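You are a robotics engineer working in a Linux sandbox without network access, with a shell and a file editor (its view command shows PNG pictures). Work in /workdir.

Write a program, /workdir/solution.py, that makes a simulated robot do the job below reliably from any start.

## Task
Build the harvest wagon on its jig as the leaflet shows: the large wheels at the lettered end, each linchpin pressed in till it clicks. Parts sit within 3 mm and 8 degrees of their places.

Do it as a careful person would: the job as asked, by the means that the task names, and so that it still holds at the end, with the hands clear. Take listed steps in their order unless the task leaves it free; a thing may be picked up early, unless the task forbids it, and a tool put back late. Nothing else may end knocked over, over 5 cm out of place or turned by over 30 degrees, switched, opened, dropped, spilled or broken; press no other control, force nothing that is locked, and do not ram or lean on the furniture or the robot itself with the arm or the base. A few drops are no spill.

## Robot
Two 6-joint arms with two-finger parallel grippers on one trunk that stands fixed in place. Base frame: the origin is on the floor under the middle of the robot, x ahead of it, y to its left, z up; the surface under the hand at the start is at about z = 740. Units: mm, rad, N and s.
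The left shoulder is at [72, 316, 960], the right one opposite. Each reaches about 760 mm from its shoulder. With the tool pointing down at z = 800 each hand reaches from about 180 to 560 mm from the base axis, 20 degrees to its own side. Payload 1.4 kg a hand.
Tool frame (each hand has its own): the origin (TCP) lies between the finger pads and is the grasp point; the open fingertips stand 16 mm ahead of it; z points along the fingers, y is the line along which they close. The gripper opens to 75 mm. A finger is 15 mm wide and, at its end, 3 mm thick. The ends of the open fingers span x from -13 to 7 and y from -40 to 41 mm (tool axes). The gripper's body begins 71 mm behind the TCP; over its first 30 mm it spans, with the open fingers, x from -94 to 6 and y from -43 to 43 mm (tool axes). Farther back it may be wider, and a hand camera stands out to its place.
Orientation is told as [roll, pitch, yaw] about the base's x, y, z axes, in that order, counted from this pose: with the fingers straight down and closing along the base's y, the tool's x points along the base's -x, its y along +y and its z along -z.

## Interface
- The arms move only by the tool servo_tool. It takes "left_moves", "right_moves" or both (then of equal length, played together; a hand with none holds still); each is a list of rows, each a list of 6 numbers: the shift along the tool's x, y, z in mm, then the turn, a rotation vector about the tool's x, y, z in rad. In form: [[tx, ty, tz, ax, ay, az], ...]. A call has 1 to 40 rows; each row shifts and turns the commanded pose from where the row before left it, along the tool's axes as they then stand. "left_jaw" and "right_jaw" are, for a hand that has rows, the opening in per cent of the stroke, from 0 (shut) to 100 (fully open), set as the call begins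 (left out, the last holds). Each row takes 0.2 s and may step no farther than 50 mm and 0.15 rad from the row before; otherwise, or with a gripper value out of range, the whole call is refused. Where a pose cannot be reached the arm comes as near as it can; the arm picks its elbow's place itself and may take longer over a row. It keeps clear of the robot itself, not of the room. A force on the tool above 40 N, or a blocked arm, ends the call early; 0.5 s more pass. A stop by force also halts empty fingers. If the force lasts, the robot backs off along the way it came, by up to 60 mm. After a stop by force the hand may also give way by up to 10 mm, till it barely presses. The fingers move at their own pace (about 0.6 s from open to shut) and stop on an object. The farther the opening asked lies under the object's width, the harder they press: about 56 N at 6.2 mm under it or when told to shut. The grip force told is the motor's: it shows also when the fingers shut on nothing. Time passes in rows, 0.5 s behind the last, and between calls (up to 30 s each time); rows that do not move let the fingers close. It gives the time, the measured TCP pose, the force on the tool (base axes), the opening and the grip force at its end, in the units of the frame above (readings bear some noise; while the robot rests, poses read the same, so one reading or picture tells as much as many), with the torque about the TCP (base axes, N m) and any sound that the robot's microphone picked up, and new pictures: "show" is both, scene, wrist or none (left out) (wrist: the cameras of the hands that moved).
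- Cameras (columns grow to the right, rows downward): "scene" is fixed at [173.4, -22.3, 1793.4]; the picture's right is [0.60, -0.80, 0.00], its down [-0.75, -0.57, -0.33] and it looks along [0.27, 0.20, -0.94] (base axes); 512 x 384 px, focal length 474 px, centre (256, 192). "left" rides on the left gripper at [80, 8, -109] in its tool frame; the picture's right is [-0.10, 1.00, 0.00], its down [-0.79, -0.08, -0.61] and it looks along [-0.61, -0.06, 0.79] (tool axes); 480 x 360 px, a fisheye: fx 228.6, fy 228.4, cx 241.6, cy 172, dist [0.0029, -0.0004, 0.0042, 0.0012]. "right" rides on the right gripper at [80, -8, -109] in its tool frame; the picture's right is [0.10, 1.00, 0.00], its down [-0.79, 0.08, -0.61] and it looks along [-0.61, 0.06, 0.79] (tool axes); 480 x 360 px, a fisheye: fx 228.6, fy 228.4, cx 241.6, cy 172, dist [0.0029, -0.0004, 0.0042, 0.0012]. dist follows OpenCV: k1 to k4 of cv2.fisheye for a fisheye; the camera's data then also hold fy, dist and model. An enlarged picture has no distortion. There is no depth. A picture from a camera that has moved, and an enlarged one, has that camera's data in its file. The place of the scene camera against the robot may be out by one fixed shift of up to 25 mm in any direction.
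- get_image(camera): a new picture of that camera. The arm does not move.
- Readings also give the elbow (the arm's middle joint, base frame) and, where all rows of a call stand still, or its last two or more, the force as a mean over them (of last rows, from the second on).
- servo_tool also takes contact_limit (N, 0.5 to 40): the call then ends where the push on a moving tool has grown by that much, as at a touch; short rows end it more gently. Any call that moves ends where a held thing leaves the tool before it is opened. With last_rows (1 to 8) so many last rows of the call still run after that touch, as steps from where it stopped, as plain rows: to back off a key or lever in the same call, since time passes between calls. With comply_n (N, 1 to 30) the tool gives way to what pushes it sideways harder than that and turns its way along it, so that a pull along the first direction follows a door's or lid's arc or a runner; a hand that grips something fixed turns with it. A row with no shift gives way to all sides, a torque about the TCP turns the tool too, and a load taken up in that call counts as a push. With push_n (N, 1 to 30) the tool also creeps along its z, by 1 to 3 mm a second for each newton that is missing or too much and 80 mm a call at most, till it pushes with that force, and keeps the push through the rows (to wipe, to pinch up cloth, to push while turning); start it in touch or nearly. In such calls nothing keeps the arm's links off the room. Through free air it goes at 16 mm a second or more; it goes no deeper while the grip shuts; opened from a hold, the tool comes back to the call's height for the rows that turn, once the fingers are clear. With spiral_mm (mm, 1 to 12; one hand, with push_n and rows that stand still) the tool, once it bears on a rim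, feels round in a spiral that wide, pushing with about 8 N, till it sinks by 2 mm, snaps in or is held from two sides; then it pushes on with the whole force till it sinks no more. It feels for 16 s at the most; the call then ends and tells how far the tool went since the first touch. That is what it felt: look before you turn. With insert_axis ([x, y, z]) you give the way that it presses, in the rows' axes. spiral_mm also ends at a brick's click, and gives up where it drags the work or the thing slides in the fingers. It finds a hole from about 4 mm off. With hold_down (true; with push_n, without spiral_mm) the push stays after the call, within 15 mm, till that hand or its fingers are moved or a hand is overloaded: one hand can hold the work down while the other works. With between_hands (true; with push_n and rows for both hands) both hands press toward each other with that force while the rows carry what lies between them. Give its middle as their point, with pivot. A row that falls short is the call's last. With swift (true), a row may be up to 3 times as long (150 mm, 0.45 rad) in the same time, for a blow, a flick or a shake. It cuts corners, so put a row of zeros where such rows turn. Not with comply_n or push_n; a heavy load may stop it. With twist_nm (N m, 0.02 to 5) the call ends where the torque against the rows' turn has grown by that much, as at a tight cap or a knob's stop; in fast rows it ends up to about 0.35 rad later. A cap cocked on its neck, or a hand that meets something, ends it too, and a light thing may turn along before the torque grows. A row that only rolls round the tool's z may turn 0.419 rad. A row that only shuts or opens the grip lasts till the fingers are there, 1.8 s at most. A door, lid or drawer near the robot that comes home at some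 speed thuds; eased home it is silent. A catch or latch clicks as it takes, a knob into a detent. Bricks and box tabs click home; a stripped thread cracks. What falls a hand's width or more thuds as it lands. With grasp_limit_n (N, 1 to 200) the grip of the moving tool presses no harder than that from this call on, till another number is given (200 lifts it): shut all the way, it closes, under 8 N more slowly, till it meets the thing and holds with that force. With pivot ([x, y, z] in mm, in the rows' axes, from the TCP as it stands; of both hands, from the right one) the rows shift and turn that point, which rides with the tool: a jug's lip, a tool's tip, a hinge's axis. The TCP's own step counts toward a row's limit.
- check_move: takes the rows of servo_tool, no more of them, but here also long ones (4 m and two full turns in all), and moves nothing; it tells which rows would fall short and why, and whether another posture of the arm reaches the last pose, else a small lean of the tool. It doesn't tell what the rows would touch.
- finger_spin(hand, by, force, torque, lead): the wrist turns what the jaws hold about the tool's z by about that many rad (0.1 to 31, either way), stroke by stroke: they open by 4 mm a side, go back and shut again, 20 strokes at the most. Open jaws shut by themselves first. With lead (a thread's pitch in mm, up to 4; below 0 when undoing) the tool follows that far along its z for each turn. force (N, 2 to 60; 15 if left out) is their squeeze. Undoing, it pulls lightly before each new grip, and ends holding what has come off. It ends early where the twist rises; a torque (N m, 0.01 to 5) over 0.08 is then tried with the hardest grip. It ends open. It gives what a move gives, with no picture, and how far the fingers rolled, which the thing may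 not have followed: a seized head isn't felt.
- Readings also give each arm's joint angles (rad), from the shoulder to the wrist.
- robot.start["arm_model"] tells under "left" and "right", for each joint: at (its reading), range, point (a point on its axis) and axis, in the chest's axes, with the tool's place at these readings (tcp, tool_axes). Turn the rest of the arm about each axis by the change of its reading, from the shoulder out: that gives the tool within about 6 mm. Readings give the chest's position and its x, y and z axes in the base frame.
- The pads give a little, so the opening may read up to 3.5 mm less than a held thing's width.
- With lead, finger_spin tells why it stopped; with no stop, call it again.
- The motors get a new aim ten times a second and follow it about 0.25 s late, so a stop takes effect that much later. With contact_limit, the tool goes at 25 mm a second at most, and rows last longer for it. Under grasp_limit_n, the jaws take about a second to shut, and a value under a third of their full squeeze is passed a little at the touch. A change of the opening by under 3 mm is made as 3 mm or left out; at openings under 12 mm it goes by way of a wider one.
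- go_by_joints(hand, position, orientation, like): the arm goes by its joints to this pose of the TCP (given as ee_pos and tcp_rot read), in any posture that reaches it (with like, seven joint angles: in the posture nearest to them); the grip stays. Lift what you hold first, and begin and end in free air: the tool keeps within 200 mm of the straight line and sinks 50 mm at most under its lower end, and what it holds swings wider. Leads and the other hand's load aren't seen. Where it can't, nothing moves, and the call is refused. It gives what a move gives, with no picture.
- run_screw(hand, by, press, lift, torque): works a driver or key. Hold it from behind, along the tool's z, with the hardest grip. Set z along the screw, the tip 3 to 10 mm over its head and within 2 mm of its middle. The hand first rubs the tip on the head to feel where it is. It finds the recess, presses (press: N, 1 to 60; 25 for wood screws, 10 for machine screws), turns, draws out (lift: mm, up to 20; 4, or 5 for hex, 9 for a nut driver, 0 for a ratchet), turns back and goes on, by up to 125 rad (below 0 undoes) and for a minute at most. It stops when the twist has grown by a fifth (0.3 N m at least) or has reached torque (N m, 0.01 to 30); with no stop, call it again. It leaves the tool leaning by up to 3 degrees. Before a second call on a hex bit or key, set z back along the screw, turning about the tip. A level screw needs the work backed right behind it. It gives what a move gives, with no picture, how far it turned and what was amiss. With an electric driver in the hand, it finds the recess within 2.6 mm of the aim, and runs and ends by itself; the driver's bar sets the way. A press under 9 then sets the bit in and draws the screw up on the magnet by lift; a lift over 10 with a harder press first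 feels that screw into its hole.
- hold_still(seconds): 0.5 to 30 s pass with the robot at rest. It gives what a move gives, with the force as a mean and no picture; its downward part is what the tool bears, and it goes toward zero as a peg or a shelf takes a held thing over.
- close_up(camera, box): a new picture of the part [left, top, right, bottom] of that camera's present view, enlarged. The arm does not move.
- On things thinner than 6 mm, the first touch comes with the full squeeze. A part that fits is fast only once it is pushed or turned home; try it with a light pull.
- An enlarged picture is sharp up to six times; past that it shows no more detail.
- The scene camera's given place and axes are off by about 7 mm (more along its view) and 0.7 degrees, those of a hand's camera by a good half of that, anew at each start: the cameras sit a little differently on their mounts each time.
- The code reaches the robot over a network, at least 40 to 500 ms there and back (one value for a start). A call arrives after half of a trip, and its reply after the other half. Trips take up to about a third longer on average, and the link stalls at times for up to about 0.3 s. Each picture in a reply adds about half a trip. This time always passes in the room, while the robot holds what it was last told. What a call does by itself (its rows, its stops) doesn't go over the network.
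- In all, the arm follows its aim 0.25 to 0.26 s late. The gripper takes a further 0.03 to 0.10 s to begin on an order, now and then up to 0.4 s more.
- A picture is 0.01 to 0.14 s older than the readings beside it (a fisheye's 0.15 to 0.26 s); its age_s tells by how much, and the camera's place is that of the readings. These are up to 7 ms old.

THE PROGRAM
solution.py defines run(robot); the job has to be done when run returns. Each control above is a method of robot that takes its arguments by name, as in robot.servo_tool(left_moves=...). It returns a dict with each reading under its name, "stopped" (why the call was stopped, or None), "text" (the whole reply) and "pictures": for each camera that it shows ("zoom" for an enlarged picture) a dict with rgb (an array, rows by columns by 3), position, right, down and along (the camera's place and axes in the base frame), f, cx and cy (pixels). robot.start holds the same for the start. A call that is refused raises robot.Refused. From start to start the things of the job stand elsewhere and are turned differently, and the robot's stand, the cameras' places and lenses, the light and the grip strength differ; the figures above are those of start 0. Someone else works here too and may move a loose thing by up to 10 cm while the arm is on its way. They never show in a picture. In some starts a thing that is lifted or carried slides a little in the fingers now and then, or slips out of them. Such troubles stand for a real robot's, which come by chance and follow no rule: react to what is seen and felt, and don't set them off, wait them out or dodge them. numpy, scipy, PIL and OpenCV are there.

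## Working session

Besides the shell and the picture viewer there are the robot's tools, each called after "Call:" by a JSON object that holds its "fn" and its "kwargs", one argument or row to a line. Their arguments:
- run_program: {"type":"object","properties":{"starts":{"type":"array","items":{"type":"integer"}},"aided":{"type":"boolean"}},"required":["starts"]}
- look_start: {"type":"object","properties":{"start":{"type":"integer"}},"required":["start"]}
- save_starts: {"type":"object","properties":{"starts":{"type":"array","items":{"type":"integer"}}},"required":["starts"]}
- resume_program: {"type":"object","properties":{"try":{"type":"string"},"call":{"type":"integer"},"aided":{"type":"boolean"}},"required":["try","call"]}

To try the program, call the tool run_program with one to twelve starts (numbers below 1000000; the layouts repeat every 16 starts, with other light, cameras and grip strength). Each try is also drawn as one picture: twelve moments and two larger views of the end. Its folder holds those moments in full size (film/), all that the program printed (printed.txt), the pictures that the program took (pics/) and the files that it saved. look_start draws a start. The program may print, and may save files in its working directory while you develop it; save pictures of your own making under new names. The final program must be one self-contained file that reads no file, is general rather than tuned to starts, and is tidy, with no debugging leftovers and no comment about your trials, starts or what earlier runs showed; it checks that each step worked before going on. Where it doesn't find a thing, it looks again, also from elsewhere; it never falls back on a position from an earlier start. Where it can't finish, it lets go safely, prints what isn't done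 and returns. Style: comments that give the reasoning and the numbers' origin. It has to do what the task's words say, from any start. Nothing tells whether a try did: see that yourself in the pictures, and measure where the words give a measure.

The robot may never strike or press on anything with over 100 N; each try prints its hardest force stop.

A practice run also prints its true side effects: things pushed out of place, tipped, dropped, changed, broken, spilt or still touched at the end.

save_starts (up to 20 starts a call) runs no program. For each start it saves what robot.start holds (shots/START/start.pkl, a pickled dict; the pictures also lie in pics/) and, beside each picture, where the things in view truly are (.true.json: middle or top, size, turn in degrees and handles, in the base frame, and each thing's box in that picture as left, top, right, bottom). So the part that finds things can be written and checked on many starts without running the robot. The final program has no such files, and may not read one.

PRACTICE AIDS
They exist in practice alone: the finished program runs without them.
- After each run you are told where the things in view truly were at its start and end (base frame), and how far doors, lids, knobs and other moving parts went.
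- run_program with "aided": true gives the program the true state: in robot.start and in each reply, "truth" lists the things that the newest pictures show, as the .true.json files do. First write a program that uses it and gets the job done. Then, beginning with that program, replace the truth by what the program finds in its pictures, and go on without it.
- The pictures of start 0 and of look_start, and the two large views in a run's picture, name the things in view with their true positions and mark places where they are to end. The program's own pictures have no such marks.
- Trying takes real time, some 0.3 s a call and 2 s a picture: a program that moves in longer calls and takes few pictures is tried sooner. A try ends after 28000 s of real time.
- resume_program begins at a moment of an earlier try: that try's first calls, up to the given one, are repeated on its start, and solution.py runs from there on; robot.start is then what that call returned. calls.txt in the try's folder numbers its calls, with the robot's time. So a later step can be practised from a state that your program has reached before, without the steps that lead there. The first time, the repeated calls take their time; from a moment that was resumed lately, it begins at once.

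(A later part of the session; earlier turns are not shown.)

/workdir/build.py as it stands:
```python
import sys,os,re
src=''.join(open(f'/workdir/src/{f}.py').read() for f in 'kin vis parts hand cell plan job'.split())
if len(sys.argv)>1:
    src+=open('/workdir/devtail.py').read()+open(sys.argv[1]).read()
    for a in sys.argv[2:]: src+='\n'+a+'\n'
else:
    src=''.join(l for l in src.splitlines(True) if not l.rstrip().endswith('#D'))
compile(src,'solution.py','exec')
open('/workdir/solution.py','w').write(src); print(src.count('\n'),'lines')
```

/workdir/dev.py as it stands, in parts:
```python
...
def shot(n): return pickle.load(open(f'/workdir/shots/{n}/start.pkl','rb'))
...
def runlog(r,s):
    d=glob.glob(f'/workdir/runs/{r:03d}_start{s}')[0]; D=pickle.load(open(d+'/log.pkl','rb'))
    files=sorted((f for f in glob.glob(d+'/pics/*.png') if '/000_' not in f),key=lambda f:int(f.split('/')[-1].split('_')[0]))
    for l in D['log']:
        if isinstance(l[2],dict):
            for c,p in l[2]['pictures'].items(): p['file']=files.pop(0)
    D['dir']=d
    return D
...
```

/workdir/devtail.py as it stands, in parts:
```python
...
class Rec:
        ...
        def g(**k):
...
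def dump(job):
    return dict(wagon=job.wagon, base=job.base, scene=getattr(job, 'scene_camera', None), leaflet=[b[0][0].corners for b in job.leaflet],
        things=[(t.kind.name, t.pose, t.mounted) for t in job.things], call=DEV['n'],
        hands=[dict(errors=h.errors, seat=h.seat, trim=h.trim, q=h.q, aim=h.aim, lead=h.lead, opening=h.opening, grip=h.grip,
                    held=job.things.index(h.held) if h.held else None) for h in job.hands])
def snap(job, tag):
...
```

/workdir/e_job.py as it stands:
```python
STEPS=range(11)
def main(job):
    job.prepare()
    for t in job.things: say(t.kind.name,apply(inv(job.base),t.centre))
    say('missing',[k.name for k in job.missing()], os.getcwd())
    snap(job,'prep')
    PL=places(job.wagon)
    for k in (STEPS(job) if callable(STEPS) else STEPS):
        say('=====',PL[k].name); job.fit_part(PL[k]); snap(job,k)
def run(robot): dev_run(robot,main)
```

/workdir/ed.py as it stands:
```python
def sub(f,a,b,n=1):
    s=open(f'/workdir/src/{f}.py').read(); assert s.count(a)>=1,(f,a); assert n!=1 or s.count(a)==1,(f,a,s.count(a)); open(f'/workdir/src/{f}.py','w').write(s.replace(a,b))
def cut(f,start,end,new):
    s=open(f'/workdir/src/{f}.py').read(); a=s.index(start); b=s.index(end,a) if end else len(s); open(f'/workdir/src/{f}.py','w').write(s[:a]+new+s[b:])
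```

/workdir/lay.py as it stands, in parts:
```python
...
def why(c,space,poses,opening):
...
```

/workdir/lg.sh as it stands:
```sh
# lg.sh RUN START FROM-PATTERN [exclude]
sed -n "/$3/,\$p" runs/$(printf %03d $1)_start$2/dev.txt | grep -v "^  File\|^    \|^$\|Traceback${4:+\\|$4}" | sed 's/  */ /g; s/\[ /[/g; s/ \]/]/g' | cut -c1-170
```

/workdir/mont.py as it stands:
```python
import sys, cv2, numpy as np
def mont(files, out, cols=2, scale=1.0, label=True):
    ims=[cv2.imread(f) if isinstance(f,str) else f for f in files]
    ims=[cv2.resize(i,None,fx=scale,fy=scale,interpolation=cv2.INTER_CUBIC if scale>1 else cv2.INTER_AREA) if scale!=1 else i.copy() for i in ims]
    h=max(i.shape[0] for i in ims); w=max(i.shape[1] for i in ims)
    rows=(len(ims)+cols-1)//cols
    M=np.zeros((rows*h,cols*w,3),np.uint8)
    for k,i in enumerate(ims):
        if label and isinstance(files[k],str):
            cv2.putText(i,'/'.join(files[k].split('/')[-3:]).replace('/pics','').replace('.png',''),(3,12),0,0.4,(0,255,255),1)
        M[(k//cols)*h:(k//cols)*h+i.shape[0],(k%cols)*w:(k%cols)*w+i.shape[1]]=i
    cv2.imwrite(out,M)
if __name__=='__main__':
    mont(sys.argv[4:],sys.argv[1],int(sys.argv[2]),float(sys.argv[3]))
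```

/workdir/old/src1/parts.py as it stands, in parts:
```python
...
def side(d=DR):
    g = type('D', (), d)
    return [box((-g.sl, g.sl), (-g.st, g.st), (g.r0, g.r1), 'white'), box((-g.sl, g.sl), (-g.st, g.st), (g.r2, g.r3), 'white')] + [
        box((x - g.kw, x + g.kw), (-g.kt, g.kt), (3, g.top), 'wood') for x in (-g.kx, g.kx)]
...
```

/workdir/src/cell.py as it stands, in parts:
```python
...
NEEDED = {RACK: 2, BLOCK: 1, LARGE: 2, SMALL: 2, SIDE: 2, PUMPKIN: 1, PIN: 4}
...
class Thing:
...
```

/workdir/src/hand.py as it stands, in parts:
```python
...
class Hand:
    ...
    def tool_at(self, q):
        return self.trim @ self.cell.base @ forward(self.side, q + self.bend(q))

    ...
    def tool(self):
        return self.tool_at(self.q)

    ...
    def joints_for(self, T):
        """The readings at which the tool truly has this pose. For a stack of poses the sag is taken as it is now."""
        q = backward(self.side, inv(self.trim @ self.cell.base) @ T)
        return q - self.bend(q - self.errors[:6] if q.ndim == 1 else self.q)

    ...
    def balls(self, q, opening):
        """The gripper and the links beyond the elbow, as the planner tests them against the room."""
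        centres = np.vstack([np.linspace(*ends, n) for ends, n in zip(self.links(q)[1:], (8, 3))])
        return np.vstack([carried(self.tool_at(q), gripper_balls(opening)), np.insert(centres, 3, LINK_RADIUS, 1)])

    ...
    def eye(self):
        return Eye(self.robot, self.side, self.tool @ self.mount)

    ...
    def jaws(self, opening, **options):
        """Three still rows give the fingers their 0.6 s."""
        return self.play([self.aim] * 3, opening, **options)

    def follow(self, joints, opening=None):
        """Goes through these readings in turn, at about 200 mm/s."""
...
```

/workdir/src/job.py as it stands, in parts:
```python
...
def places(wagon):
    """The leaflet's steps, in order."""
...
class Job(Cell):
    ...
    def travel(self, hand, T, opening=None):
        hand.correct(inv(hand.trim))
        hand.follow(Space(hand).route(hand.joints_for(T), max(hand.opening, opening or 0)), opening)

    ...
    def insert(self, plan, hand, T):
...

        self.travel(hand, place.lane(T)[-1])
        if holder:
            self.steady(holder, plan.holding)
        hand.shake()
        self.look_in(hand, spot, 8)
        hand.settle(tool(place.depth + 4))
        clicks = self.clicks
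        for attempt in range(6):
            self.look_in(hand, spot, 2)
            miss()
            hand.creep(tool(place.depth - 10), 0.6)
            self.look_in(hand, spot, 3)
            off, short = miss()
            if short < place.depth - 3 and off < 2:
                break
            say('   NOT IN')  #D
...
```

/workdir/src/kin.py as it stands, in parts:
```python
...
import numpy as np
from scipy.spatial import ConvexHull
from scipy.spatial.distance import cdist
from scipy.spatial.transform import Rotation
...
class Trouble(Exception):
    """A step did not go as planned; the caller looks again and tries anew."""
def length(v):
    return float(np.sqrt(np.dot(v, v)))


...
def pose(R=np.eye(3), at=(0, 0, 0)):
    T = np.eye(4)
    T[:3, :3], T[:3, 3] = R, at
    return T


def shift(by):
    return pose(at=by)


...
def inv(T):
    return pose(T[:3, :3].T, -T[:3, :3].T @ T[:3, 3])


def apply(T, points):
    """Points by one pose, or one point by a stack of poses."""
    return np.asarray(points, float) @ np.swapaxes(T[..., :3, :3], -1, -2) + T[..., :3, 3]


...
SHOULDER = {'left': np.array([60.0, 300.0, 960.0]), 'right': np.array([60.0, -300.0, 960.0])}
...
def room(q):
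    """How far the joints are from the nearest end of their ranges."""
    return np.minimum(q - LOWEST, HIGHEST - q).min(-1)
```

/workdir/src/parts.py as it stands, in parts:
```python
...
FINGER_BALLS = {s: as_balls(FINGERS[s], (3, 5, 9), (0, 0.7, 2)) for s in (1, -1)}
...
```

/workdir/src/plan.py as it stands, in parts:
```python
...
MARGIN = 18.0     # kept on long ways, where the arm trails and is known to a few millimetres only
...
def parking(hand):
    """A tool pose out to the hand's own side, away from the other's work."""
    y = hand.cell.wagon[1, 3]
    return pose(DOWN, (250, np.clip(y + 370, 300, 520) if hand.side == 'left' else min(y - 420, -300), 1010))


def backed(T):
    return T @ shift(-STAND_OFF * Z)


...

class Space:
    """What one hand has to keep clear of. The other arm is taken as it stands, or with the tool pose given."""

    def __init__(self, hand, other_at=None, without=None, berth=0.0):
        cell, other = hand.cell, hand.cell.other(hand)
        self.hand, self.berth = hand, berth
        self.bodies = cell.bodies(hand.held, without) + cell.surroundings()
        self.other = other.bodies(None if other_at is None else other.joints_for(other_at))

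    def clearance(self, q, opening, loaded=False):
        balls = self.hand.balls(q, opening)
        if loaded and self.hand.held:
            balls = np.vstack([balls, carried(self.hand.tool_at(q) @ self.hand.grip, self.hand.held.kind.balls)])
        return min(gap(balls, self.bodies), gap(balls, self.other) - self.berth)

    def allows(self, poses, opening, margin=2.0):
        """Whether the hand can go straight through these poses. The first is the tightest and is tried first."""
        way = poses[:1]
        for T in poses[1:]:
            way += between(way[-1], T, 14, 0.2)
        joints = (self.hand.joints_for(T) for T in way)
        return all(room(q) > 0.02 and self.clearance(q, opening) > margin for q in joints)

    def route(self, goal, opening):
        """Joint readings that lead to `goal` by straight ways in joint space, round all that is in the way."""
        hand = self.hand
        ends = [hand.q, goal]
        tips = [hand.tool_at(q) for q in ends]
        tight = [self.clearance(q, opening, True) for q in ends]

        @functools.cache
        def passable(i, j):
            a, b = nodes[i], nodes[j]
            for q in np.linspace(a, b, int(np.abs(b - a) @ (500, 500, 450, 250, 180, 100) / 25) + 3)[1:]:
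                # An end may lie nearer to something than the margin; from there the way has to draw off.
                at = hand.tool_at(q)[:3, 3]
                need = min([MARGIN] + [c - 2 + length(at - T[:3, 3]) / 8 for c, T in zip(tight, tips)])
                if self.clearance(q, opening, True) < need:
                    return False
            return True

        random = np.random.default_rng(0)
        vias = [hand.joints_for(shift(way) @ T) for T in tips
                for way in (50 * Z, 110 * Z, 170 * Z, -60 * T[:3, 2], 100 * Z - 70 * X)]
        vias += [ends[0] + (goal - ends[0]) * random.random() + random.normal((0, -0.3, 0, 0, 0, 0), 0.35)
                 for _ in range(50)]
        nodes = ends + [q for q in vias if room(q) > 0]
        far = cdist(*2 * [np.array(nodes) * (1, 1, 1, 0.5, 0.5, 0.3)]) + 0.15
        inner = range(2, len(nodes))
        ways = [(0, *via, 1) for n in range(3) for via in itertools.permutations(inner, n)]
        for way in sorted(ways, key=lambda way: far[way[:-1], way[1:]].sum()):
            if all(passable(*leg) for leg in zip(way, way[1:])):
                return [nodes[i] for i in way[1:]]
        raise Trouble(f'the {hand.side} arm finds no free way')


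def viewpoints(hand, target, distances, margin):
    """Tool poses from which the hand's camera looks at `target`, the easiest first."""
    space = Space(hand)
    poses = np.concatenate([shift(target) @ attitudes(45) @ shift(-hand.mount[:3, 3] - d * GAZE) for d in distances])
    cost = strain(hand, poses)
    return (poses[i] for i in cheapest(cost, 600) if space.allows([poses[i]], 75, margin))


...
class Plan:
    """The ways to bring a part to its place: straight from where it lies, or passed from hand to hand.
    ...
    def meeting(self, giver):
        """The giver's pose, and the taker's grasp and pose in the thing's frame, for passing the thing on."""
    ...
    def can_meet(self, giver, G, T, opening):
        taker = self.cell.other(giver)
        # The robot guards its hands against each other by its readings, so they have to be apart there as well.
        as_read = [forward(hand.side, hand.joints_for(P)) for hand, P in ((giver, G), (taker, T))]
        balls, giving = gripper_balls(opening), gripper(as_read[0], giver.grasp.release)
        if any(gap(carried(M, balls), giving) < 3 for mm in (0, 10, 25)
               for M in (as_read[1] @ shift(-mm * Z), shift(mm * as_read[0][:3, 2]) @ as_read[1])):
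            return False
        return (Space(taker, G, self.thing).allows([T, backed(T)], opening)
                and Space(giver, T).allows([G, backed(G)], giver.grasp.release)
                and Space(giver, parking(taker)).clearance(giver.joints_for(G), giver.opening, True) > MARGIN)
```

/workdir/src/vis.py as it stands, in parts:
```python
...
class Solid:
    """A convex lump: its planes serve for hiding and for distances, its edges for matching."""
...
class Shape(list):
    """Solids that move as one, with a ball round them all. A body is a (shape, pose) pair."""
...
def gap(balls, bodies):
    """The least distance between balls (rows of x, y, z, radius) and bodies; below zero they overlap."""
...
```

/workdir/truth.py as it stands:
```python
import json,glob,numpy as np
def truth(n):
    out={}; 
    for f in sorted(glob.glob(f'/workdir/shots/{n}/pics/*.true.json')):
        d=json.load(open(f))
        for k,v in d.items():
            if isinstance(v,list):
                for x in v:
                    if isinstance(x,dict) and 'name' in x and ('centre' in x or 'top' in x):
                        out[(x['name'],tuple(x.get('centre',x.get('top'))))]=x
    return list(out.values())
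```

```bash
cd /workdir; ./lg.sh 21 0 'missing' 'settle\|grip\|look_in' | tail -60; ./lg.sh 21 9 'rear left linchpin' 'settle' | tail -8
```

```text
[65 92s] missing [] /workdir/runs/021_start0
[65 92s] ===== pumpkin
[65 92s] pick pumpkin [518.87 -172.23 767.5] left lean 40.0 [0. 0. 20.] 52.5
[69 110s] fit PUMPKIN look_at pics [69] agree 0.95 n 237/250 move [0.38 4.31 -0.41] [0.49 -0.05 -0.43] sd [0.21 0.2 0.13]
[72 120s] fit PUMPKIN look_at pics [72] agree 0.91 n 207/227 move [0.89 0.19 -0.46] [-0.14 0.07 -1.56] sd [0.19 0.19 0.11]
[74 126s] at [-0.57 -1.97 -0. -0. 0. 0.]
[75 127s] opening 50.8 52.5
[77 129s] insert pumpkin left lean 41.0 q [0.22 0.39 2.08 -0. 1.22 -0.47]
[85 148s] miss [-0.07 1.28 0.] short 17.14 tilt [0.19 0.4 0.04] force [2. -0.3 -0.8]
[88 155s] miss [-1.02 0.74 0.] short 4.1 tilt [0.07 0.08 0.16] force [-1.1 0.6 -0.6]
[89 159s] miss [-0.03 0.62 0.] short 0.7 tilt [0.02 0.05 0.05] force [-0.3 -0.2 -0.2]
[90 160s] miss [-1.1 -0.02 0.] short -0.29 tilt [0.3 0.18 -0.] force [0.8 0.1 4.9]
[91 162s] miss [-1.17 1.87 0.] short -1.16 tilt [0.37 0.25 0.11] force [1.5 -0.2 7.6]
[94 164s] miss [-1.04 1.09 0.] short 0.53 tilt [0.34 0.12 0.04] force [0.8 0.5 -0.7]
[97 168s] fit PUMPKIN look_at pics [97] agree 0.47 n 76/160 move [-0.16 1.22 0.59] [-0.04 -0.01 0.98] sd [0.43 0.46 0.29]
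[97 168s] miss [-1.2 2.29 0.] short 1.12 tilt [0.29 0.11 1.02] force [3.2 -1.2 -1.5]
[97 168s] ===== left stake side
[97 168s] pick stake side [477.04 -27.67 769.99] left lean 10.0 [0. 0. 43.5] 8.7
[100 178s] fit SIDE look_at pics [100] agree 0.71 n 152/239 move [0.98 -0.44 0.19] [0.44 0.42 -0.29] sd [1.55 0.26 1.68]
[102 183s] fit SIDE look_at pics [102] agree 0.54 n 111/270 move [0.06 -0.13 0.42] [-0.01 0.04 0.04] sd [2.25 0.26 2.06]
[104 189s] at [0.03 -0.47 0.5 0. -0. 0.]
[105 191s] opening 7.9 8.7
[107 192s] insert left stake side left lean 10.0 q [0.23 0.65 1.46 0.8 1.62 0.21]
[114 206s] miss [1.24 -0.35 0.] short 17.87 tilt [0.04 -0.21 0.05] force [-0.1 -0.4 0.3]
[117 214s] miss [2.14 0.86 0.] short 14.37 tilt [-0.08 -0.77 -0.07] force [-0.6 0.3 4.4]
[117 214s] NOT IN
[122 224s] miss [-0.7 -1.59 0.] short 17.64 tilt [-0. -0.01 0.06] force [0.5 0.4 0.5]
[125 232s] miss [0.03 -1.38 0.] short 14.15 tilt [-0.77 -0.07 -0.] force [-1.6 0.6 2.1]
[125 232s] NOT IN
[129 239s] miss [-1.34 0.19 0.] short 15.94 tilt [0.15 -0.06 0.06] force [0.8 0.5 0.7]
[132 246s] miss [0.07 0.81 0.] short 4.03 tilt [-0.11 0.01 -0.16] force [-1.4 0.7 -0.2]
[133 250s] miss [0.21 0.64 0.] short 2.04 tilt [-0.09 0.07 0.25] force [2. -0.5 -0.3]
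[134 251s] miss [-0.89 0.33 0.] short -0.6 tilt [0.01 0.41 0.04] force [-7.2 2.4 0.9]
[135 252s] miss [-0.94 -0.18 0.] short -1.36 tilt [-0.1 0.58 0.02] force [0.6 0.5 7.9]
[138 255s] miss [-0.22 0.48 0.] short 0.97 tilt [0.11 0.32 0.25] force [-3.1 1. -0.8]
[141 259s] fit SIDE look_at pics [141] agree 0.85 n 199/314 move [0.29 -1.03 1.88] [0.62 -0.1 0.04] sd [0.3 0.1 0.65]
[141 259s] miss [0.43 -0.54 0.] short 1.51 tilt [0.73 -0.02 0.29] force [-0.9 0.9 -0.9]
[141 259s] ===== right stake side
[141 259s] pick stake side [555.87 443.81 770.] left lean 10.0 [0. 0. 43.5] 8.7
[144 267s] fit SIDE look_at pics [144] agree 0.76 n 163/213 move [-3.99 2.46 -1.18] [1.3 0.08 -0.21] sd [1.05 0.49 1.42]
[147 276s] fit SIDE look_at pics [147] agree 0.72 n 145/240 move [-0.01 -1.2 -0.47] [0.31 -0.07 -0.11] sd [1.18 0.57 1.38]
[148 280s] at [0.57 -0.49 0.15 0. -0. -0.]
[149 281s] opening 7.9 8.7
[151 283s] insert right stake side left lean 10.0 q [0.39 0.73 1.34 0.85 1.64 0.36]
[159 302s] miss [1.12 0.17 0.] short 16.91 tilt [0.44 -0.19 0.26] force [2.2 -0.3 0.]
[162 310s] miss [1.99 -0.13 0.] short 14.41 tilt [-0.29 -0.68 -0.05] force [-5.7 3.2 1.6]
[162 310s] NOT IN
[166 316s] miss [-1.01 -1.09 0.] short 16.03 tilt [0.31 0.04 0.1] force [1.8 -0.6 0.2]
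[169 324s] miss [-0.18 0.27 0.] short 2.77 tilt [-0.31 0.04 -0.14] force [-1.3 0.1 0.3]
[170 327s] miss [0.14 -0.07 0.] short 1.06 tilt [-0.07 0.04 -0.04] force [3.6 -0.8 1.]
[171 328s] miss [0.24 0.44 0.] short 0.59 tilt [0.04 0.15 0.09] force [5.7 -2.6 5.2]
[172 329s] miss [-0.33 1.32 0.] short -0.69 tilt [0.04 0.21 0.1] force [-0.2 -0.6 7.5]
[175 332s] miss [-0.06 0.53 0.] short 1.04 tilt [0.1 0.21 0.05] force [-3.8 0.6 -0.1]
[178 336s] fit SIDE look_at pics [178] agree 0.81 n 207/293 move [-1.85 -0.93 0.39] [0.9 -0.15 -0.27] sd [0.24 0.13 0.52]
[178 336s] miss [-0.64 -0.58 0.] short 2.01 tilt [0.77 0.06 -0.15] force [-1.9 1.4 -2.7]
[178 336s] real 269 cpu 19 pictures 95
[107 202s] opening 9.5 11
[109 203s] fit PIN check_grip pics [109] agree 0.97 n 51/53 move [-0.51 -0.43 -0.2] [0.1 -0.06 -0.06] sd [0.32 0.25 1.23]
[109 203s] grip [2.09 0.12 13.37] [-0.03 -0.12 0.06]
[109 203s] hand over [372.47 4.94 888.33] leans [np.float64(34.0), np.float64(22.0)] [-0. -0. -9.] 3.2
[112 212s] fit PIN check_grip pics [112] agree 0.61 n 30/51 move [0.01 0.02 -0.03] [0.16 0.21 -0.1] sd [0.26 1.06 0.82]
[112 212s] grip [2.09 0.16 13.38] [-0.02 0.16 0.]
<run_path>.Trouble: the right arm finds no free way
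[112 212s] real 245 cpu 111 pictures 66
```

```bash
cd /workdir; cat >> dev.py <<'E'
class FakeRobot:
    Refused=RuntimeError
    def __init__(s,n): s.start=shot(n%16)
def restore(D,k=-1,start=0):
    S=D['snaps'][k][1] if isinstance(k,int) else [s for t,s in D['snaps'] if t==k][0]
    c=Job(FakeRobot(start)); c.wagon,c.base,c.scene_camera=S['wagon'],S['base'],S['scene']
    c.leaflet=[(Shape([Solid(p)]),np.eye(4)) for p in S['leaflet']]; K={k.name:k for k in NEEDED}
    for name,P,m in S['things']: t=Thing(K[name],P); t.mounted=m; c.things.append(t)
    for h,d in zip(c.hands,S['hands']):
        for a in ('errors','seat','trim','q','aim','lead','opening','grip'): setattr(h,a,d[a])
        if d['held'] is not None:
            h.held=c.things[d['held']]; G=h.held.kind.grasps
            h.grasp=G[d['grasp']] if 'grasp' in d else min(G,key=lambda g:min(np.abs(A@g.tool-inv(h.grip)).sum() for A in h.held.kind.alike))
            h.point=apply(inv(h.grip)@inv(h.grasp.tool),h.grasp.point); h.nominal=inv(h.grip)
    return c
def say(*a): print(*a)
E
sed -i "s/held=job.things.index(h.held) if h.held else None)/held=job.things.index(h.held) if h.held else None, grasp=h.held.kind.grasps.index(h.grasp) if h.held else None)/" devtail.py
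cat > t10.py <<'E'
from lay import *
D=runlog(21,9); c=restore(D,-1,9); L,R=c.hands; th=L.held
P=Plan(c,th,places(c.wagon)[2]); G,g,tool=P.meeting(L); print(G[:3,3],L.tool[:3,3])
sp=Space(R); T=th.pose@tool
print('start',sp.clearance(R.q,75), R.opening)
for mm in (0,20,45,60,80,105,150): 
    q=R.joints_for(T@shift(-mm*Z)); print(mm,[round(sp.clearance(q,o),1) for o in (12.5,75)],round(room(q),2),why(c,sp,[T@shift(-mm*Z)],75))
E
python3 t10.py
```

```text
[372.47   4.94 888.33] [371.6    4.09 887.96]
start 30.0 75.0
0 [np.float64(4.5), np.float64(11.5)] 0.47 None
20 [np.float64(7.9), np.float64(6.5)] 0.49 None
45 [np.float64(2.7), np.float64(2.7)] 0.51 None
60 [np.float64(-0.4), np.float64(-0.4)] 0.52 link-arm[1]@0
80 [np.float64(-1.5), np.float64(-1.5)] 0.54 link-arm[1]@0
105 [np.float64(-2.8), np.float64(-2.8)] 0.44 link-arm[1]@0
150 [np.float64(10.1), np.float64(10.1)] 0.26 None
```

```bash
cd /workdir; python3 - <<'E'
from ed import *
cut('plan','    def route(self','\n\ndef viewpoints','''    def route(self, goal, opening):
        """Joint readings that lead to `goal` by straight ways in joint space, round all that is in the way.

        Of a net of likely waypoints the shortest way is tried, and its first blocked leg is struck out.
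        """
        hand = self.hand
        ends = [hand.q, goal]
        tips = [hand.tool_at(q) for q in ends]
        tight = [self.clearance(q, opening, True) for q in ends]

        def free(q):
            # An end may lie nearer to something than the margin; from there the way has to draw off.
            at = hand.tool_at(q)[:3, 3]
            need = min([MARGIN] + [c - 2 + length(at - T[:3, 3]) / 8 for c, T in zip(tight, tips)])
            return room(q) > -0.05 and self.clearance(q, opening, True) >= need

        @functools.cache
        def passable(i, j):
            a, b = nodes[i], nodes[j]
            return all(map(free, np.linspace(a, b, int(np.abs(b - a) @ (500, 500, 450, 250, 180, 100) / 25) + 3)))

        if len(nodes := ends) and passable(0, 1):
            return [goal]
        random = np.random.default_rng(0)
        vias = [hand.joints_for(shift(way) @ T) for T in tips for way in
                (50 * Z, 110 * Z, 170 * Z, -60 * T[:3, 2], 100 * Z - 70 * X, *random.normal((0, 0, 40), 50, (12, 3)))]
        vias += [ends[0] + (goal - ends[0]) * random.random() + random.normal((0, -0.3, 0, 0, 0, 0), 0.35)
                 for _ in range(50)]
        nodes = ends + [q for q in vias if room(q) > 0 and free(q)]
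        far = cdist(*2 * [np.array(nodes) * (1, 1, 1, 0.5, 0.5, 0.3)]) + 0.15
        for _ in range(600):
            onward = dijkstra(far, indices=1, return_predecessors=True)[1]
            if onward[0] < 0:
                break
            way = [0]
            while way[-1] != 1:
                way.append(onward[way[-1]])
            legs = sorted((min(leg), max(leg)) for leg in zip(way, way[1:]))
            blocked = next((leg for leg in legs if not passable(*leg)), None)
            if not blocked:
                return [nodes[i] for i in way[1:]]
            far[blocked] = far[blocked[::-1]] = np.inf
        raise Trouble(f'the {hand.side} arm finds no free way')
''')
sub('plan','''        if len(nodes := ends) and passable(0, 1):
''','''        nodes = ends
        if passable(0, 1):
''')
sub('kin',"from scipy.spatial import ConvexHull\n","from scipy.sparse.csgraph import dijkstra\nfrom scipy.spatial import ConvexHull\n")
cut('plan',"        return (Space(taker, G, self.thing).allows",None,'''        for space, P, width in ((Space(taker, G, self.thing), T, opening), (Space(giver, T), G, giver.grasp.release)):
            if not (space.allows([backed(P)], width, 0.7 * MARGIN) and space.allows([P, backed(P)], width)):
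                return False
        return Space(giver, parking(taker)).clearance(giver.joints_for(G), giver.opening, True) > MARGIN
''')
sub('job',"for attempt in range(6):","for attempt in range(10):")
E
python3 t10.py; python3 build.py e_job.py 'STEPS=lambda job:[0,2,1,3]'
```

```text
[372.47   4.94 888.33] [371.6    4.09 887.96]
start 30.0 75.0
0 [np.float64(4.5), np.float64(13.2)] 0.37 None
20 [np.float64(9.0), np.float64(15.7)] 0.39 None
45 [np.float64(12.7), np.float64(12.7)] 0.41 None
60 [np.float64(5.6), np.float64(5.6)] 0.42 None
80 [np.float64(11.5), np.float64(11.5)] 0.45 None
105 [np.float64(14.9), np.float64(11.5)] 0.47 None
150 [30.0, 30.0] 0.53 None
1653 lines
```

Call:
{"fn": "run_program", "kwargs": {
  "starts": [0,9]
}}

```text
start 0: the program ran to its end; ended at 372 s after 190 calls; force stops 0; side effects: wg body is still touched; wg pin front l is still touched; picture: runs/022_start0/film.png
truly, at the start (base frame, mm): large wheel middle [469.0, 406.0, 775.0], turned 160.0 degrees; small wheel middle [572.0, 368.0, 769.0], turned -20.0 degrees; stake side middle [544.0, 442.0, 769.0], turned -110.0 degrees; large wheel middle [410.0, 33.0, 775.0], turned 178.0 degrees; small wheel middle [520.0, 30.0, 769.0], turned -2.0 degrees; stake side middle [466.0, -28.0, 769.0], turned -92.0 degrees; wagon pumpkin middle [507.0, -170.0, 766.0], turned -131.0 degrees; linchpin middle [299.0, 202.0, 757.0], turned -98.0 degrees; linchpin middle [436.0, 300.0, 745.0], turned -118.0 degrees; linchpin middle [351.0, 225.0, 745.0], turned -82.0 degrees; linchpin middle [321.0, 61.0, 745.0], turned 103.0 degrees; brown kit box inner wall middle [430.0, -318.0, 741.0], turned to 0.0 degrees (shut 90.0, open 0.0); brown kit box wall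 top middle [430.0, -345.0, 741.0], turned to -0.0 degrees (shut 90.0, open 0.0); brown kit box front wall middle [430.0, -373.0, 741.0], turned to -0.0 degrees (shut 90.0, open 0.0); brown kit box right front ear middle [319.0, -371.0, 741.0], turned to -0.0 degrees (shut 90.0, open 0.0); brown kit box left front ear middle [541.0, -371.0, 741.0], turned to -0.0 degrees (shut 90.0, open 0.0)
truly, at the end (base frame, mm): large wheel middle [418.0, 227.0, 775.0], turned -180.0 degrees; small wheel middle [572.0, 367.0, 769.0], turned -21.0 degrees; stake side middle [543.0, 441.0, 769.0], turned -110.0 degrees; large wheel middle [410.0, 33.0, 775.0], turned 178.0 degrees; small wheel middle [520.0, 30.0, 769.0], turned -2.0 degrees; stake side middle [466.0, -28.0, 769.0], turned -92.0 degrees; wagon pumpkin middle [507.0, -170.0, 766.0], turned -131.0 degrees; linchpin middle [299.0, 202.0, 757.0], turned -98.0 degrees; linchpin middle [418.0, 244.0, 798.0], turned 126.0 degrees; linchpin middle [351.0, 225.0, 745.0], turned -82.0 degrees; linchpin middle [321.0, 61.0, 745.0], turned 103.0 degrees; wagon bed middle [508.0, 170.0, 805.0], turned -90.0 degrees; linchpin block middle [296.0, 180.0, 748.0], turned -98.0 degrees; wheel rack middle [467.0, 1.0, 748.0], turned -92.0 degrees; wheel rack middle [533.0, 413.0, 748.0], turned -110.0 degrees; wagon leaflet middle [787.0, 84.0, 873.0], turned -101.0 degrees
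truly, parts that move: brown kit box inner wall turns from 90 (shut) to 0 (open) degrees: 0 at the start, 0 to 0 on the way, 0 at the end; brown kit box wall top turns from 90 (shut) to 0 (open) degrees: -0 at the start, -0 to -0 on the way, -0 at the end; brown kit box front wall turns from 90 (shut) to 0 (open) degrees: -0 at the start, -0 to -0 on the way, -0 at the end; brown kit box right front ear turns from 90 (shut) to 0 (open) degrees: -0 at the start, -0 to -0 on the way, -0 at the end; brown kit box left front ear turns from 90 (shut) to 0 (open) degrees: -0 at the start, -0 to -0 on the way, -0 at the end; brown kit box right side turns from 90 (shut) to 0 (open) degrees: 0 at the start, 0 to 0 on the way, 0 at the end
CRASH <run_path>.Trouble: the rear left linchpin does not go in

start 9: the program ran to its end; ended at 209 s after 110 calls; force stops 0; side effects: wg pin front l is still touched; picture: runs/022_start9/film.png
truly, at the start (base frame, mm): large wheel middle [468.0, 234.0, 775.0], turned 173.0 degrees; small wheel middle [577.0, 222.0, 769.0], turned -7.0 degrees; stake side middle [532.0, 287.0, 769.0], turned -97.0 degrees; large wheel middle [389.0, -66.0, 775.0], turned 172.0 degrees; small wheel middle [498.0, -82.0, 769.0], turned -8.0 degrees; stake side middle [438.0, -134.0, 769.0], turned -98.0 degrees; wagon pumpkin middle [610.0, -155.0, 766.0], turned -173.0 degrees; linchpin middle [316.0, 224.0, 745.0], turned 47.0 degrees; linchpin middle [366.0, 261.0, 745.0], turned -129.0 degrees; linchpin middle [261.0, 26.0, 745.0], turned 169.0 degrees; linchpin middle [288.0, -73.0, 745.0], turned -131.0 degrees; brown kit box right front ear middle [319.0, -471.0, 741.0], turned to -0.0 degrees (shut 90.0, open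 0.0); brown kit box inner wall middle [430.0, -418.0, 741.0], turned to 0.0 degrees (shut 90.0, open 0.0); brown kit box wall top middle [430.0, -445.0, 741.0], turned to -0.0 degrees (shut 90.0, open 0.0); brown kit box front wall middle [430.0, -473.0, 741.0], turned to -0.0 degrees (shut 90.0, open 0.0); brown kit box right side middle [319.0, -578.0, 741.0], turned to 0.0 degrees (shut 90.0, open 0.0)
truly, at the end (base frame, mm): large wheel middle [418.0, 126.0, 775.0], turned -180.0 degrees; small wheel middle [577.0, 222.0, 769.0], turned -7.0 degrees; stake side middle [532.0, 287.0, 769.0], turned -97.0 degrees; large wheel middle [389.0, -66.0, 775.0], turned 172.0 degrees; small wheel middle [498.0, -82.0, 769.0], turned -8.0 degrees; stake side middle [438.0, -134.0, 769.0], turned -98.0 degrees; wagon pumpkin middle [610.0, -155.0, 766.0], turned -173.0 degrees; linchpin middle [316.0, 224.0, 745.0], turned 47.0 degrees; linchpin middle [354.0, 5.0, 872.0], turned 81.0 degrees; linchpin middle [261.0, 26.0, 745.0], turned 169.0 degrees; linchpin middle [288.0, -73.0, 745.0], turned -131.0 degrees; linchpin block middle [320.0, 70.0, 748.0], turned -90.0 degrees; wagon bed middle [508.0, 70.0, 805.0], turned -90.0 degrees; wheel rack middle [442.0, -104.0, 748.0], turned -98.0 degrees; brown kit box right front ear middle [319.0, -471.0, 741.0], turned to -0.0 degrees (shut 90.0, open 0.0); wheel rack middle [529.0, 257.0, 748.0], turned -97.0 degrees
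truly, parts that move: brown kit box right front ear turns from 90 (shut) to 0 (open) degrees: -0 at the start, -0 to -0 on the way, -0 at the end; brown kit box inner wall turns from 90 (shut) to 0 (open) degrees: 0 at the start, 0 to 0 on the way, 0 at the end; brown kit box wall top turns from 90 (shut) to 0 (open) degrees: -0 at the start, -0 to -0 on the way, -0 at the end; brown kit box front wall turns from 90 (shut) to 0 (open) degrees: -0 at the start, -0 to -0 on the way, -0 at the end; brown kit box right side turns from 90 (shut) to 0 (open) degrees: 0 at the start, 0 to 0 on the way, 0 at the end
CRASH <run_path>.Trouble: the right arm finds no free way
```

```bash
cd /workdir; ./lg.sh 22 0 'hand over' 'settle\|check_grip' | cut -c1-140 | head -48;  ./lg.sh 22 0 'insert rear left linchpin' 'settle\|grip\|look_in' | tail -22 | cut -c1-100; ./lg.sh 22 9 'rear left linchpin' 'settle' | tail -5
```

```text
[146 279s] miss [5.54 -0.4 0.] short 7.16 tilt [0.83 -1.05 -0.14] force [-0.2 -0.1 0.2]
[146 279s] NOT IN
[150 286s] miss [-0.41 -1.49 0.] short 16.5 tilt [-0.65 -0.04 0.1] force [0.2 -0.4 -3.4]
[153 294s] miss [1.03 -0.78 0.] short 12.36 tilt [-1.91 -0.83 0.18] force [-3.8 1.2 5.7]
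[153 294s] NOT IN
[157 300s] miss [-0.69 -0.31 0.] short 15.68 tilt [0.09 0.27 -0.04] force [-1.3 0.1 -0.6]
[160 308s] miss [5.8 1.09 0.] short 5.35 tilt [1.08 -1.17 0.06] force [2.3 0.5 -1.6]
[160 308s] NOT IN
[164 314s] miss [-0.86 0.2 0.] short 16.34 tilt [-0.32 0.13 0.06] force [0. -0.2 -0.8]
[167 322s] miss [5.82 -0.12 0.] short 6.59 tilt [0.2 -1.5 -0.19] force [-0.4 -0.8 0.]
[167 322s] NOT IN
[171 329s] miss [-0.36 -0.15 0.] short 16.43 tilt [-0.35 0.09 0.15] force [0.5 -0.5 -1.3]
[174 337s] miss [0.46 0.56 0.] short 11.44 tilt [-1.53 -0.71 0.28] force [-0.7 3.2 2.7]
[174 337s] NOT IN
[178 343s] miss [-0.15 0.26 0.] short 16.76 tilt [0.57 0.17 0.04] force [0.4 1.2 0.]
[181 351s] miss [1.03 -0.98 0.] short 12.32 tilt [-2.01 -0.47 -0.09] force [-1.9 1.4 3.2]
[181 351s] NOT IN
[185 357s] miss [0.81 -1.95 0.] short 16.75 tilt [-0.58 -0.37 -0.01] force [1.4 -0.1 -0.4]
[188 365s] miss [5.77 1.4 0.] short 5.88 tilt [1.29 -0.76 -0.08] force [0. 0.5 -0.2]
[188 365s] NOT IN
<run_path>.Trouble: the rear left linchpin does not go in
[190 372s] real 329 cpu 17 pictures 106
[107 198s] hand over [372.47 4.94 888.33] leans [np.float64(34.0), np.float64(33.0)] [-0. -0. -9.] 3.2
[110 208s] fit PIN check_grip pics [110] agree 0.86 n 47/54 move [0.02 0.05 0.02] [-0.18 -0.13 0.02] sd [0.15 1.11 0.69]
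[110 208s] grip [1.69 0.14 12.81] [-0.04 -0.33 0.12]
<run_path>.Trouble: the right arm finds no free way
[110 208s] real 153 cpu 17 pictures 65
```

```bash
cd /workdir; ./lg.sh 22 0 'rear left linchpin' 'xxx' | head -32 | cut -c1-150; python3 ov.py 22 0 4 0.7 171 171p 174 174p 178 181 181p 188p
```

```text
[97 162s] ===== rear left linchpin
[97 162s] pick linchpin [448.1 301.55 745.31] left lean 30.0 [0. 0. 7.5] 11
[100 170s] fit PIN look_at pics [100] agree 0.95 n 93/98 move [-4.95 0.63 0.42] [-0.09 0.06 0.29] sd [0.08 0.17 1.53]
[101 176s] settle [-0.75 -0.8 -0.39] lead [-0.2 0.9 -5.6 1.8 0.4 0.5]
[102 176s] fit PIN look_at pics [102] agree 0.89 n 76/87 move [-0.03 -0.09 -0.46] [-0.22 0.05 0.03] sd [0.14 0.12 1.46]
[103 179s] settle [1.31 -0.04 2.06] lead [-0.5 3.1 -5.7 1.9 0.5 -0.6]
[104 182s] settle [0.82 -0.36 1.78] lead [-0.8 5.6 -7.2 2.9 0.9 -1.4]
[104 182s] at [0.85 -0.9 -1.57 0. -0. 0.]
[105 184s] opening 9.5 11
[107 185s] fit PIN check_grip pics [107] agree 1.00 n 59/59 move [-0.39 -0.49 -0.89] [0.41 -0.2 -0.08] sd [0.19 0.14 1.45]
[107 185s] grip [1.57 0.12 14.08] [-0.05 -0.45 0.07]
[107 185s] insert rear left linchpin left lean 60.0 q [-0.2 0.42 2.42 -0.22 0.62 -1.02]
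[108 192s] steady right [-15.5 -24. 68.] lean 34.0
[111 200s] fit WAGON look_in pics [111] agree 0.95 n 239/265 move [1.39 -1.05 -1.02] [-0.12 0.19 0.23] sd [0.33 0.23 0.48]
[112 205s] settle [-0.02 -0.4 -1.57] lead [-0.1 -2. 2.7 -2.2 -1. 0.1]
[114 210s] bear 7 [-14.81 -24.75 68.34] force [-7.6 -5.8 5.9]
[117 214s] fit WAGON look_in pics [116, 117] agree 0.80 n 207/382 move [-0.61 -0.82 1.27] [0.09 -0.34 0.45] sd [0.41 0.94 0.28]
[117 214s] fit PIN check_grip pics [117] agree 0.72 n 15/21 move [0.03 0. 0.07] [0.53 0.26 -0.01] sd [0.9 1.66 0.26]
[117 214s] grip [1.51 0.14 14.05] [-0.07 0.13 0.1]
[118 220s] settle [0.94 0.11 -1.08] lead [-1.3 3.6 -5.5 3. -0.3 -2.9]
[119 224s] settle [0.59 0.59 0.05] lead [-0.9 3.3 -4.8 2.7 -0.6 -2.9]
[121 224s] fit WAGON look_in pics [120, 121] agree 0.93 n 188/208 move [0.04 -0.01 -0.21] [-0.06 -0.07 0.17] sd [0.65 1.13 0.15]
[121 224s] fit PIN check_grip pics [121] agree 0.86 n 17/22 move [-0.13 0.1 0.04] [-0.38 -0.21 0.] sd [0.88 1.69 0.13]
[121 224s] grip [1.55 0.08 13.9] [-0.07 -0.3 0.09]
[121 224s] miss [0.5 0.58 0.] short 17.3 tilt [-0.28 -0.15 -0.09] force [-1.6 -0.7 0.4]
[124 232s] fit WAGON look_in pics [123, 124] agree 0.83 n 102/120 move [-0.38 -0.56 -0.12] [0.06 0.17 -0.03] sd [0.51 1.24 0.18]
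[124 232s] fit PIN check_grip pics [124] agree 0.91 n 12/14 move [0.3 -0.51 -0.15] [1.06 0.6 0.02] sd [0.91 1.51 0.32]
[124 232s] grip [1.39 0.08 14.49] [-0.07 0.92 0.1]
[124 232s] miss [5.1 1.4 0.] short 5.38 tilt [1.32 -0.64 -0.08] force [-0.5 -1. 0.3]
[124 232s] NOT IN
[126 239s] settle [0.9 -0.51 0.29] lead [-1.7 3.3 -4.9 5.1 -1. -4.1]
[128 239s] fit WAGON look_in pics [127, 128] agree 0.89 n 194/222 move [0.04 -0.9 0.44] [0.04 -0.16 0.04] sd [0.52 0.99 0.13]
8
```

View /workdir/v/a.png

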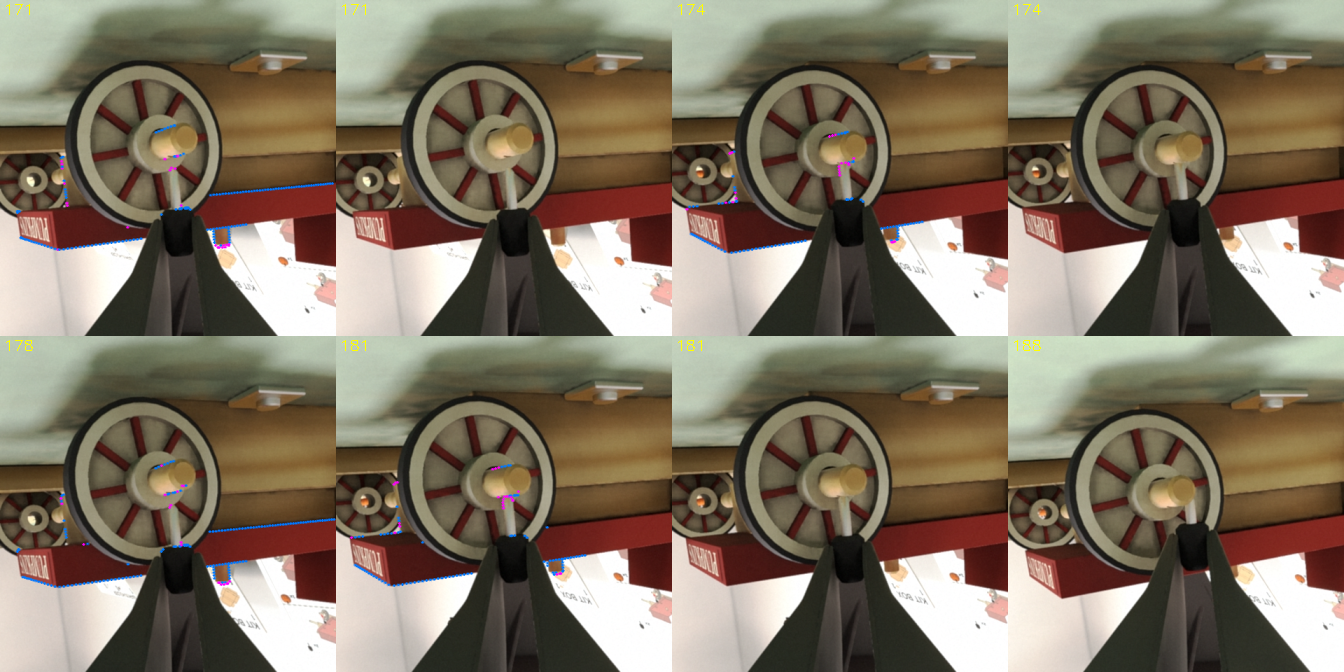

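```bash
cd /workdir; cat > t10.py <<'E'
from lay import *
D=runlog(22,9); c=restore(D,-1,9); L,R=c.hands; th=L.held
P=Plan(c,th,places(c.wagon)[2]); G,g,tool=P.meeting(L); print(G[:3,3],L.tool[:3,3],L.q)
sp=Space(R); T=th.pose@tool; goal=R.joints_for(backed(T)); print(R.q,goal,backed(T)[:3,3])
for q in np.linspace(goal,R.q,25)[:12]:
    B=R.balls(q,75); nf=2*len(FINGER_BALLS[1])
    print(round(length(R.tool_at(q)[:3,3]-backed(T)[:3,3])),round(sp.clearance(q,75),1),[[round(gap(p,[b])) for b in sp.other] for p in (B[:nf],B[nf:-11],B[-11:])], round(gap(B,sp.bodies)))
E
python3 t10.py
```

```text
[372.47   4.94 888.33] [372.05   5.38 888.01] [ 0.61  0.7   1.3   1.05  1.03 -0.45]
[-0.22 -0.15  1.86  1.44  1.56 -0.2 ] [ 1.2   0.62  1.47  1.08  2.13 -1.15] [328.5   24.23 916.23]
0 7.7 [[19, 19, 8, 30], [30, 30, 30, 30], [30, 30, 30, 13]] 22
25 -7.6 [[6, -8, -3, 30], [30, 29, 9, 30], [30, 30, 30, 10]] 30
50 -16.9 [[8, -12, -17, 29], [30, 21, 7, 30], [30, 30, 30, 9]] 30
74 -17.5 [[11, -11, -17, 25], [30, 17, 2, 30], [30, 30, 30, -1]] 30
97 -18.0 [[18, -11, -18, 28], [30, 11, -2, 30], [30, 30, 30, -11]] 30
120 -18.6 [[25, -9, -18, 26], [30, 10, -11, 30], [30, 30, 19, -19]] 30
142 -23.4 [[27, -3, -17, 26], [30, 11, -12, 30], [30, 30, 10, -23]] 30
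163 -16.6 [[30, 6, -12, 30], [30, 13, -11, 27], [30, 30, 11, -17]] 30
184 -7.1 [[30, 14, 7, 30], [30, 12, -7, 30], [30, 30, 22, -5]] 30
204 10.3 [[30, 30, 26, 30], [30, 23, 14, 30], [30, 30, 30, 10]] 30
223 26.9 [[30, 30, 30, 30], [30, 30, 30, 30], [30, 30, 30, 27]] 30
241 30.0 [[30, 30, 30, 30], [30, 30, 30, 30], [30, 30, 30, 30]] 30
```

```bash
cd /workdir; python3 - <<'E'
from ed import *
cut('plan',"        for space, P, width in",None,'''        for space, P, width in ((Space(taker, G, self.thing), T, opening), (Space(giver, T), G, giver.grasp.release)):
            # Neither hand may be caught behind the other: each can back out and then draw off to its own side.
            if not (space.allows([backed(P), aside(space.hand, backed(P))], width, 0.7 * MARGIN)
                    and space.allows([P, backed(P)], width)):
                return False
        return Space(giver, parking(taker)).clearance(giver.joints_for(G), giver.opening, True) > MARGIN
''')
sub('plan','''class Space:''','''def aside(hand, T):
    return shift(np.sign(SHOULDER[hand.side][1]) * 90 * Y) @ T


class Space:''')
sub('plan','''        vias += [ends[0] + (goal''','''        vias += [hand.joints_for(aside(hand, T)) for T in tips]
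        vias += [ends[0] + (goal''')
sub('job','''        hand.follow(Space(hand).route(hand.joints_for(T), max(hand.opening, opening or 0)), opening)''','''        if opening is not None and opening < hand.opening - 3:
            hand.jaws(opening)
        hand.follow(Space(hand).route(hand.joints_for(T), max(hand.opening, opening or 0)), opening)''')
E
python3 t10.py | head -5; python3 build.py e_job.py 'STEPS=[]'
```

```text
[372.47   4.94 888.33] [372.05   5.38 888.01] [ 0.61  0.7   1.3   1.05  1.03 -0.45]
[-0.22 -0.15  1.86  1.44  1.56 -0.2 ] [1.3  1.17 0.88 2.1  2.68 2.84] [313.88  44.98 883.24]
0 -23.2 [[30, 30, 8, 30], [30, 30, 30, 30], [30, 30, 30, -1]] -23
28 2.6 [[20, 20, 10, 30], [30, 30, 19, 30], [30, 30, 30, 13]] 3
54 -3.1 [[0, -3, 6, 30], [30, 30, 13, 30], [30, 30, 20, 22]] 10
1662 lines
```

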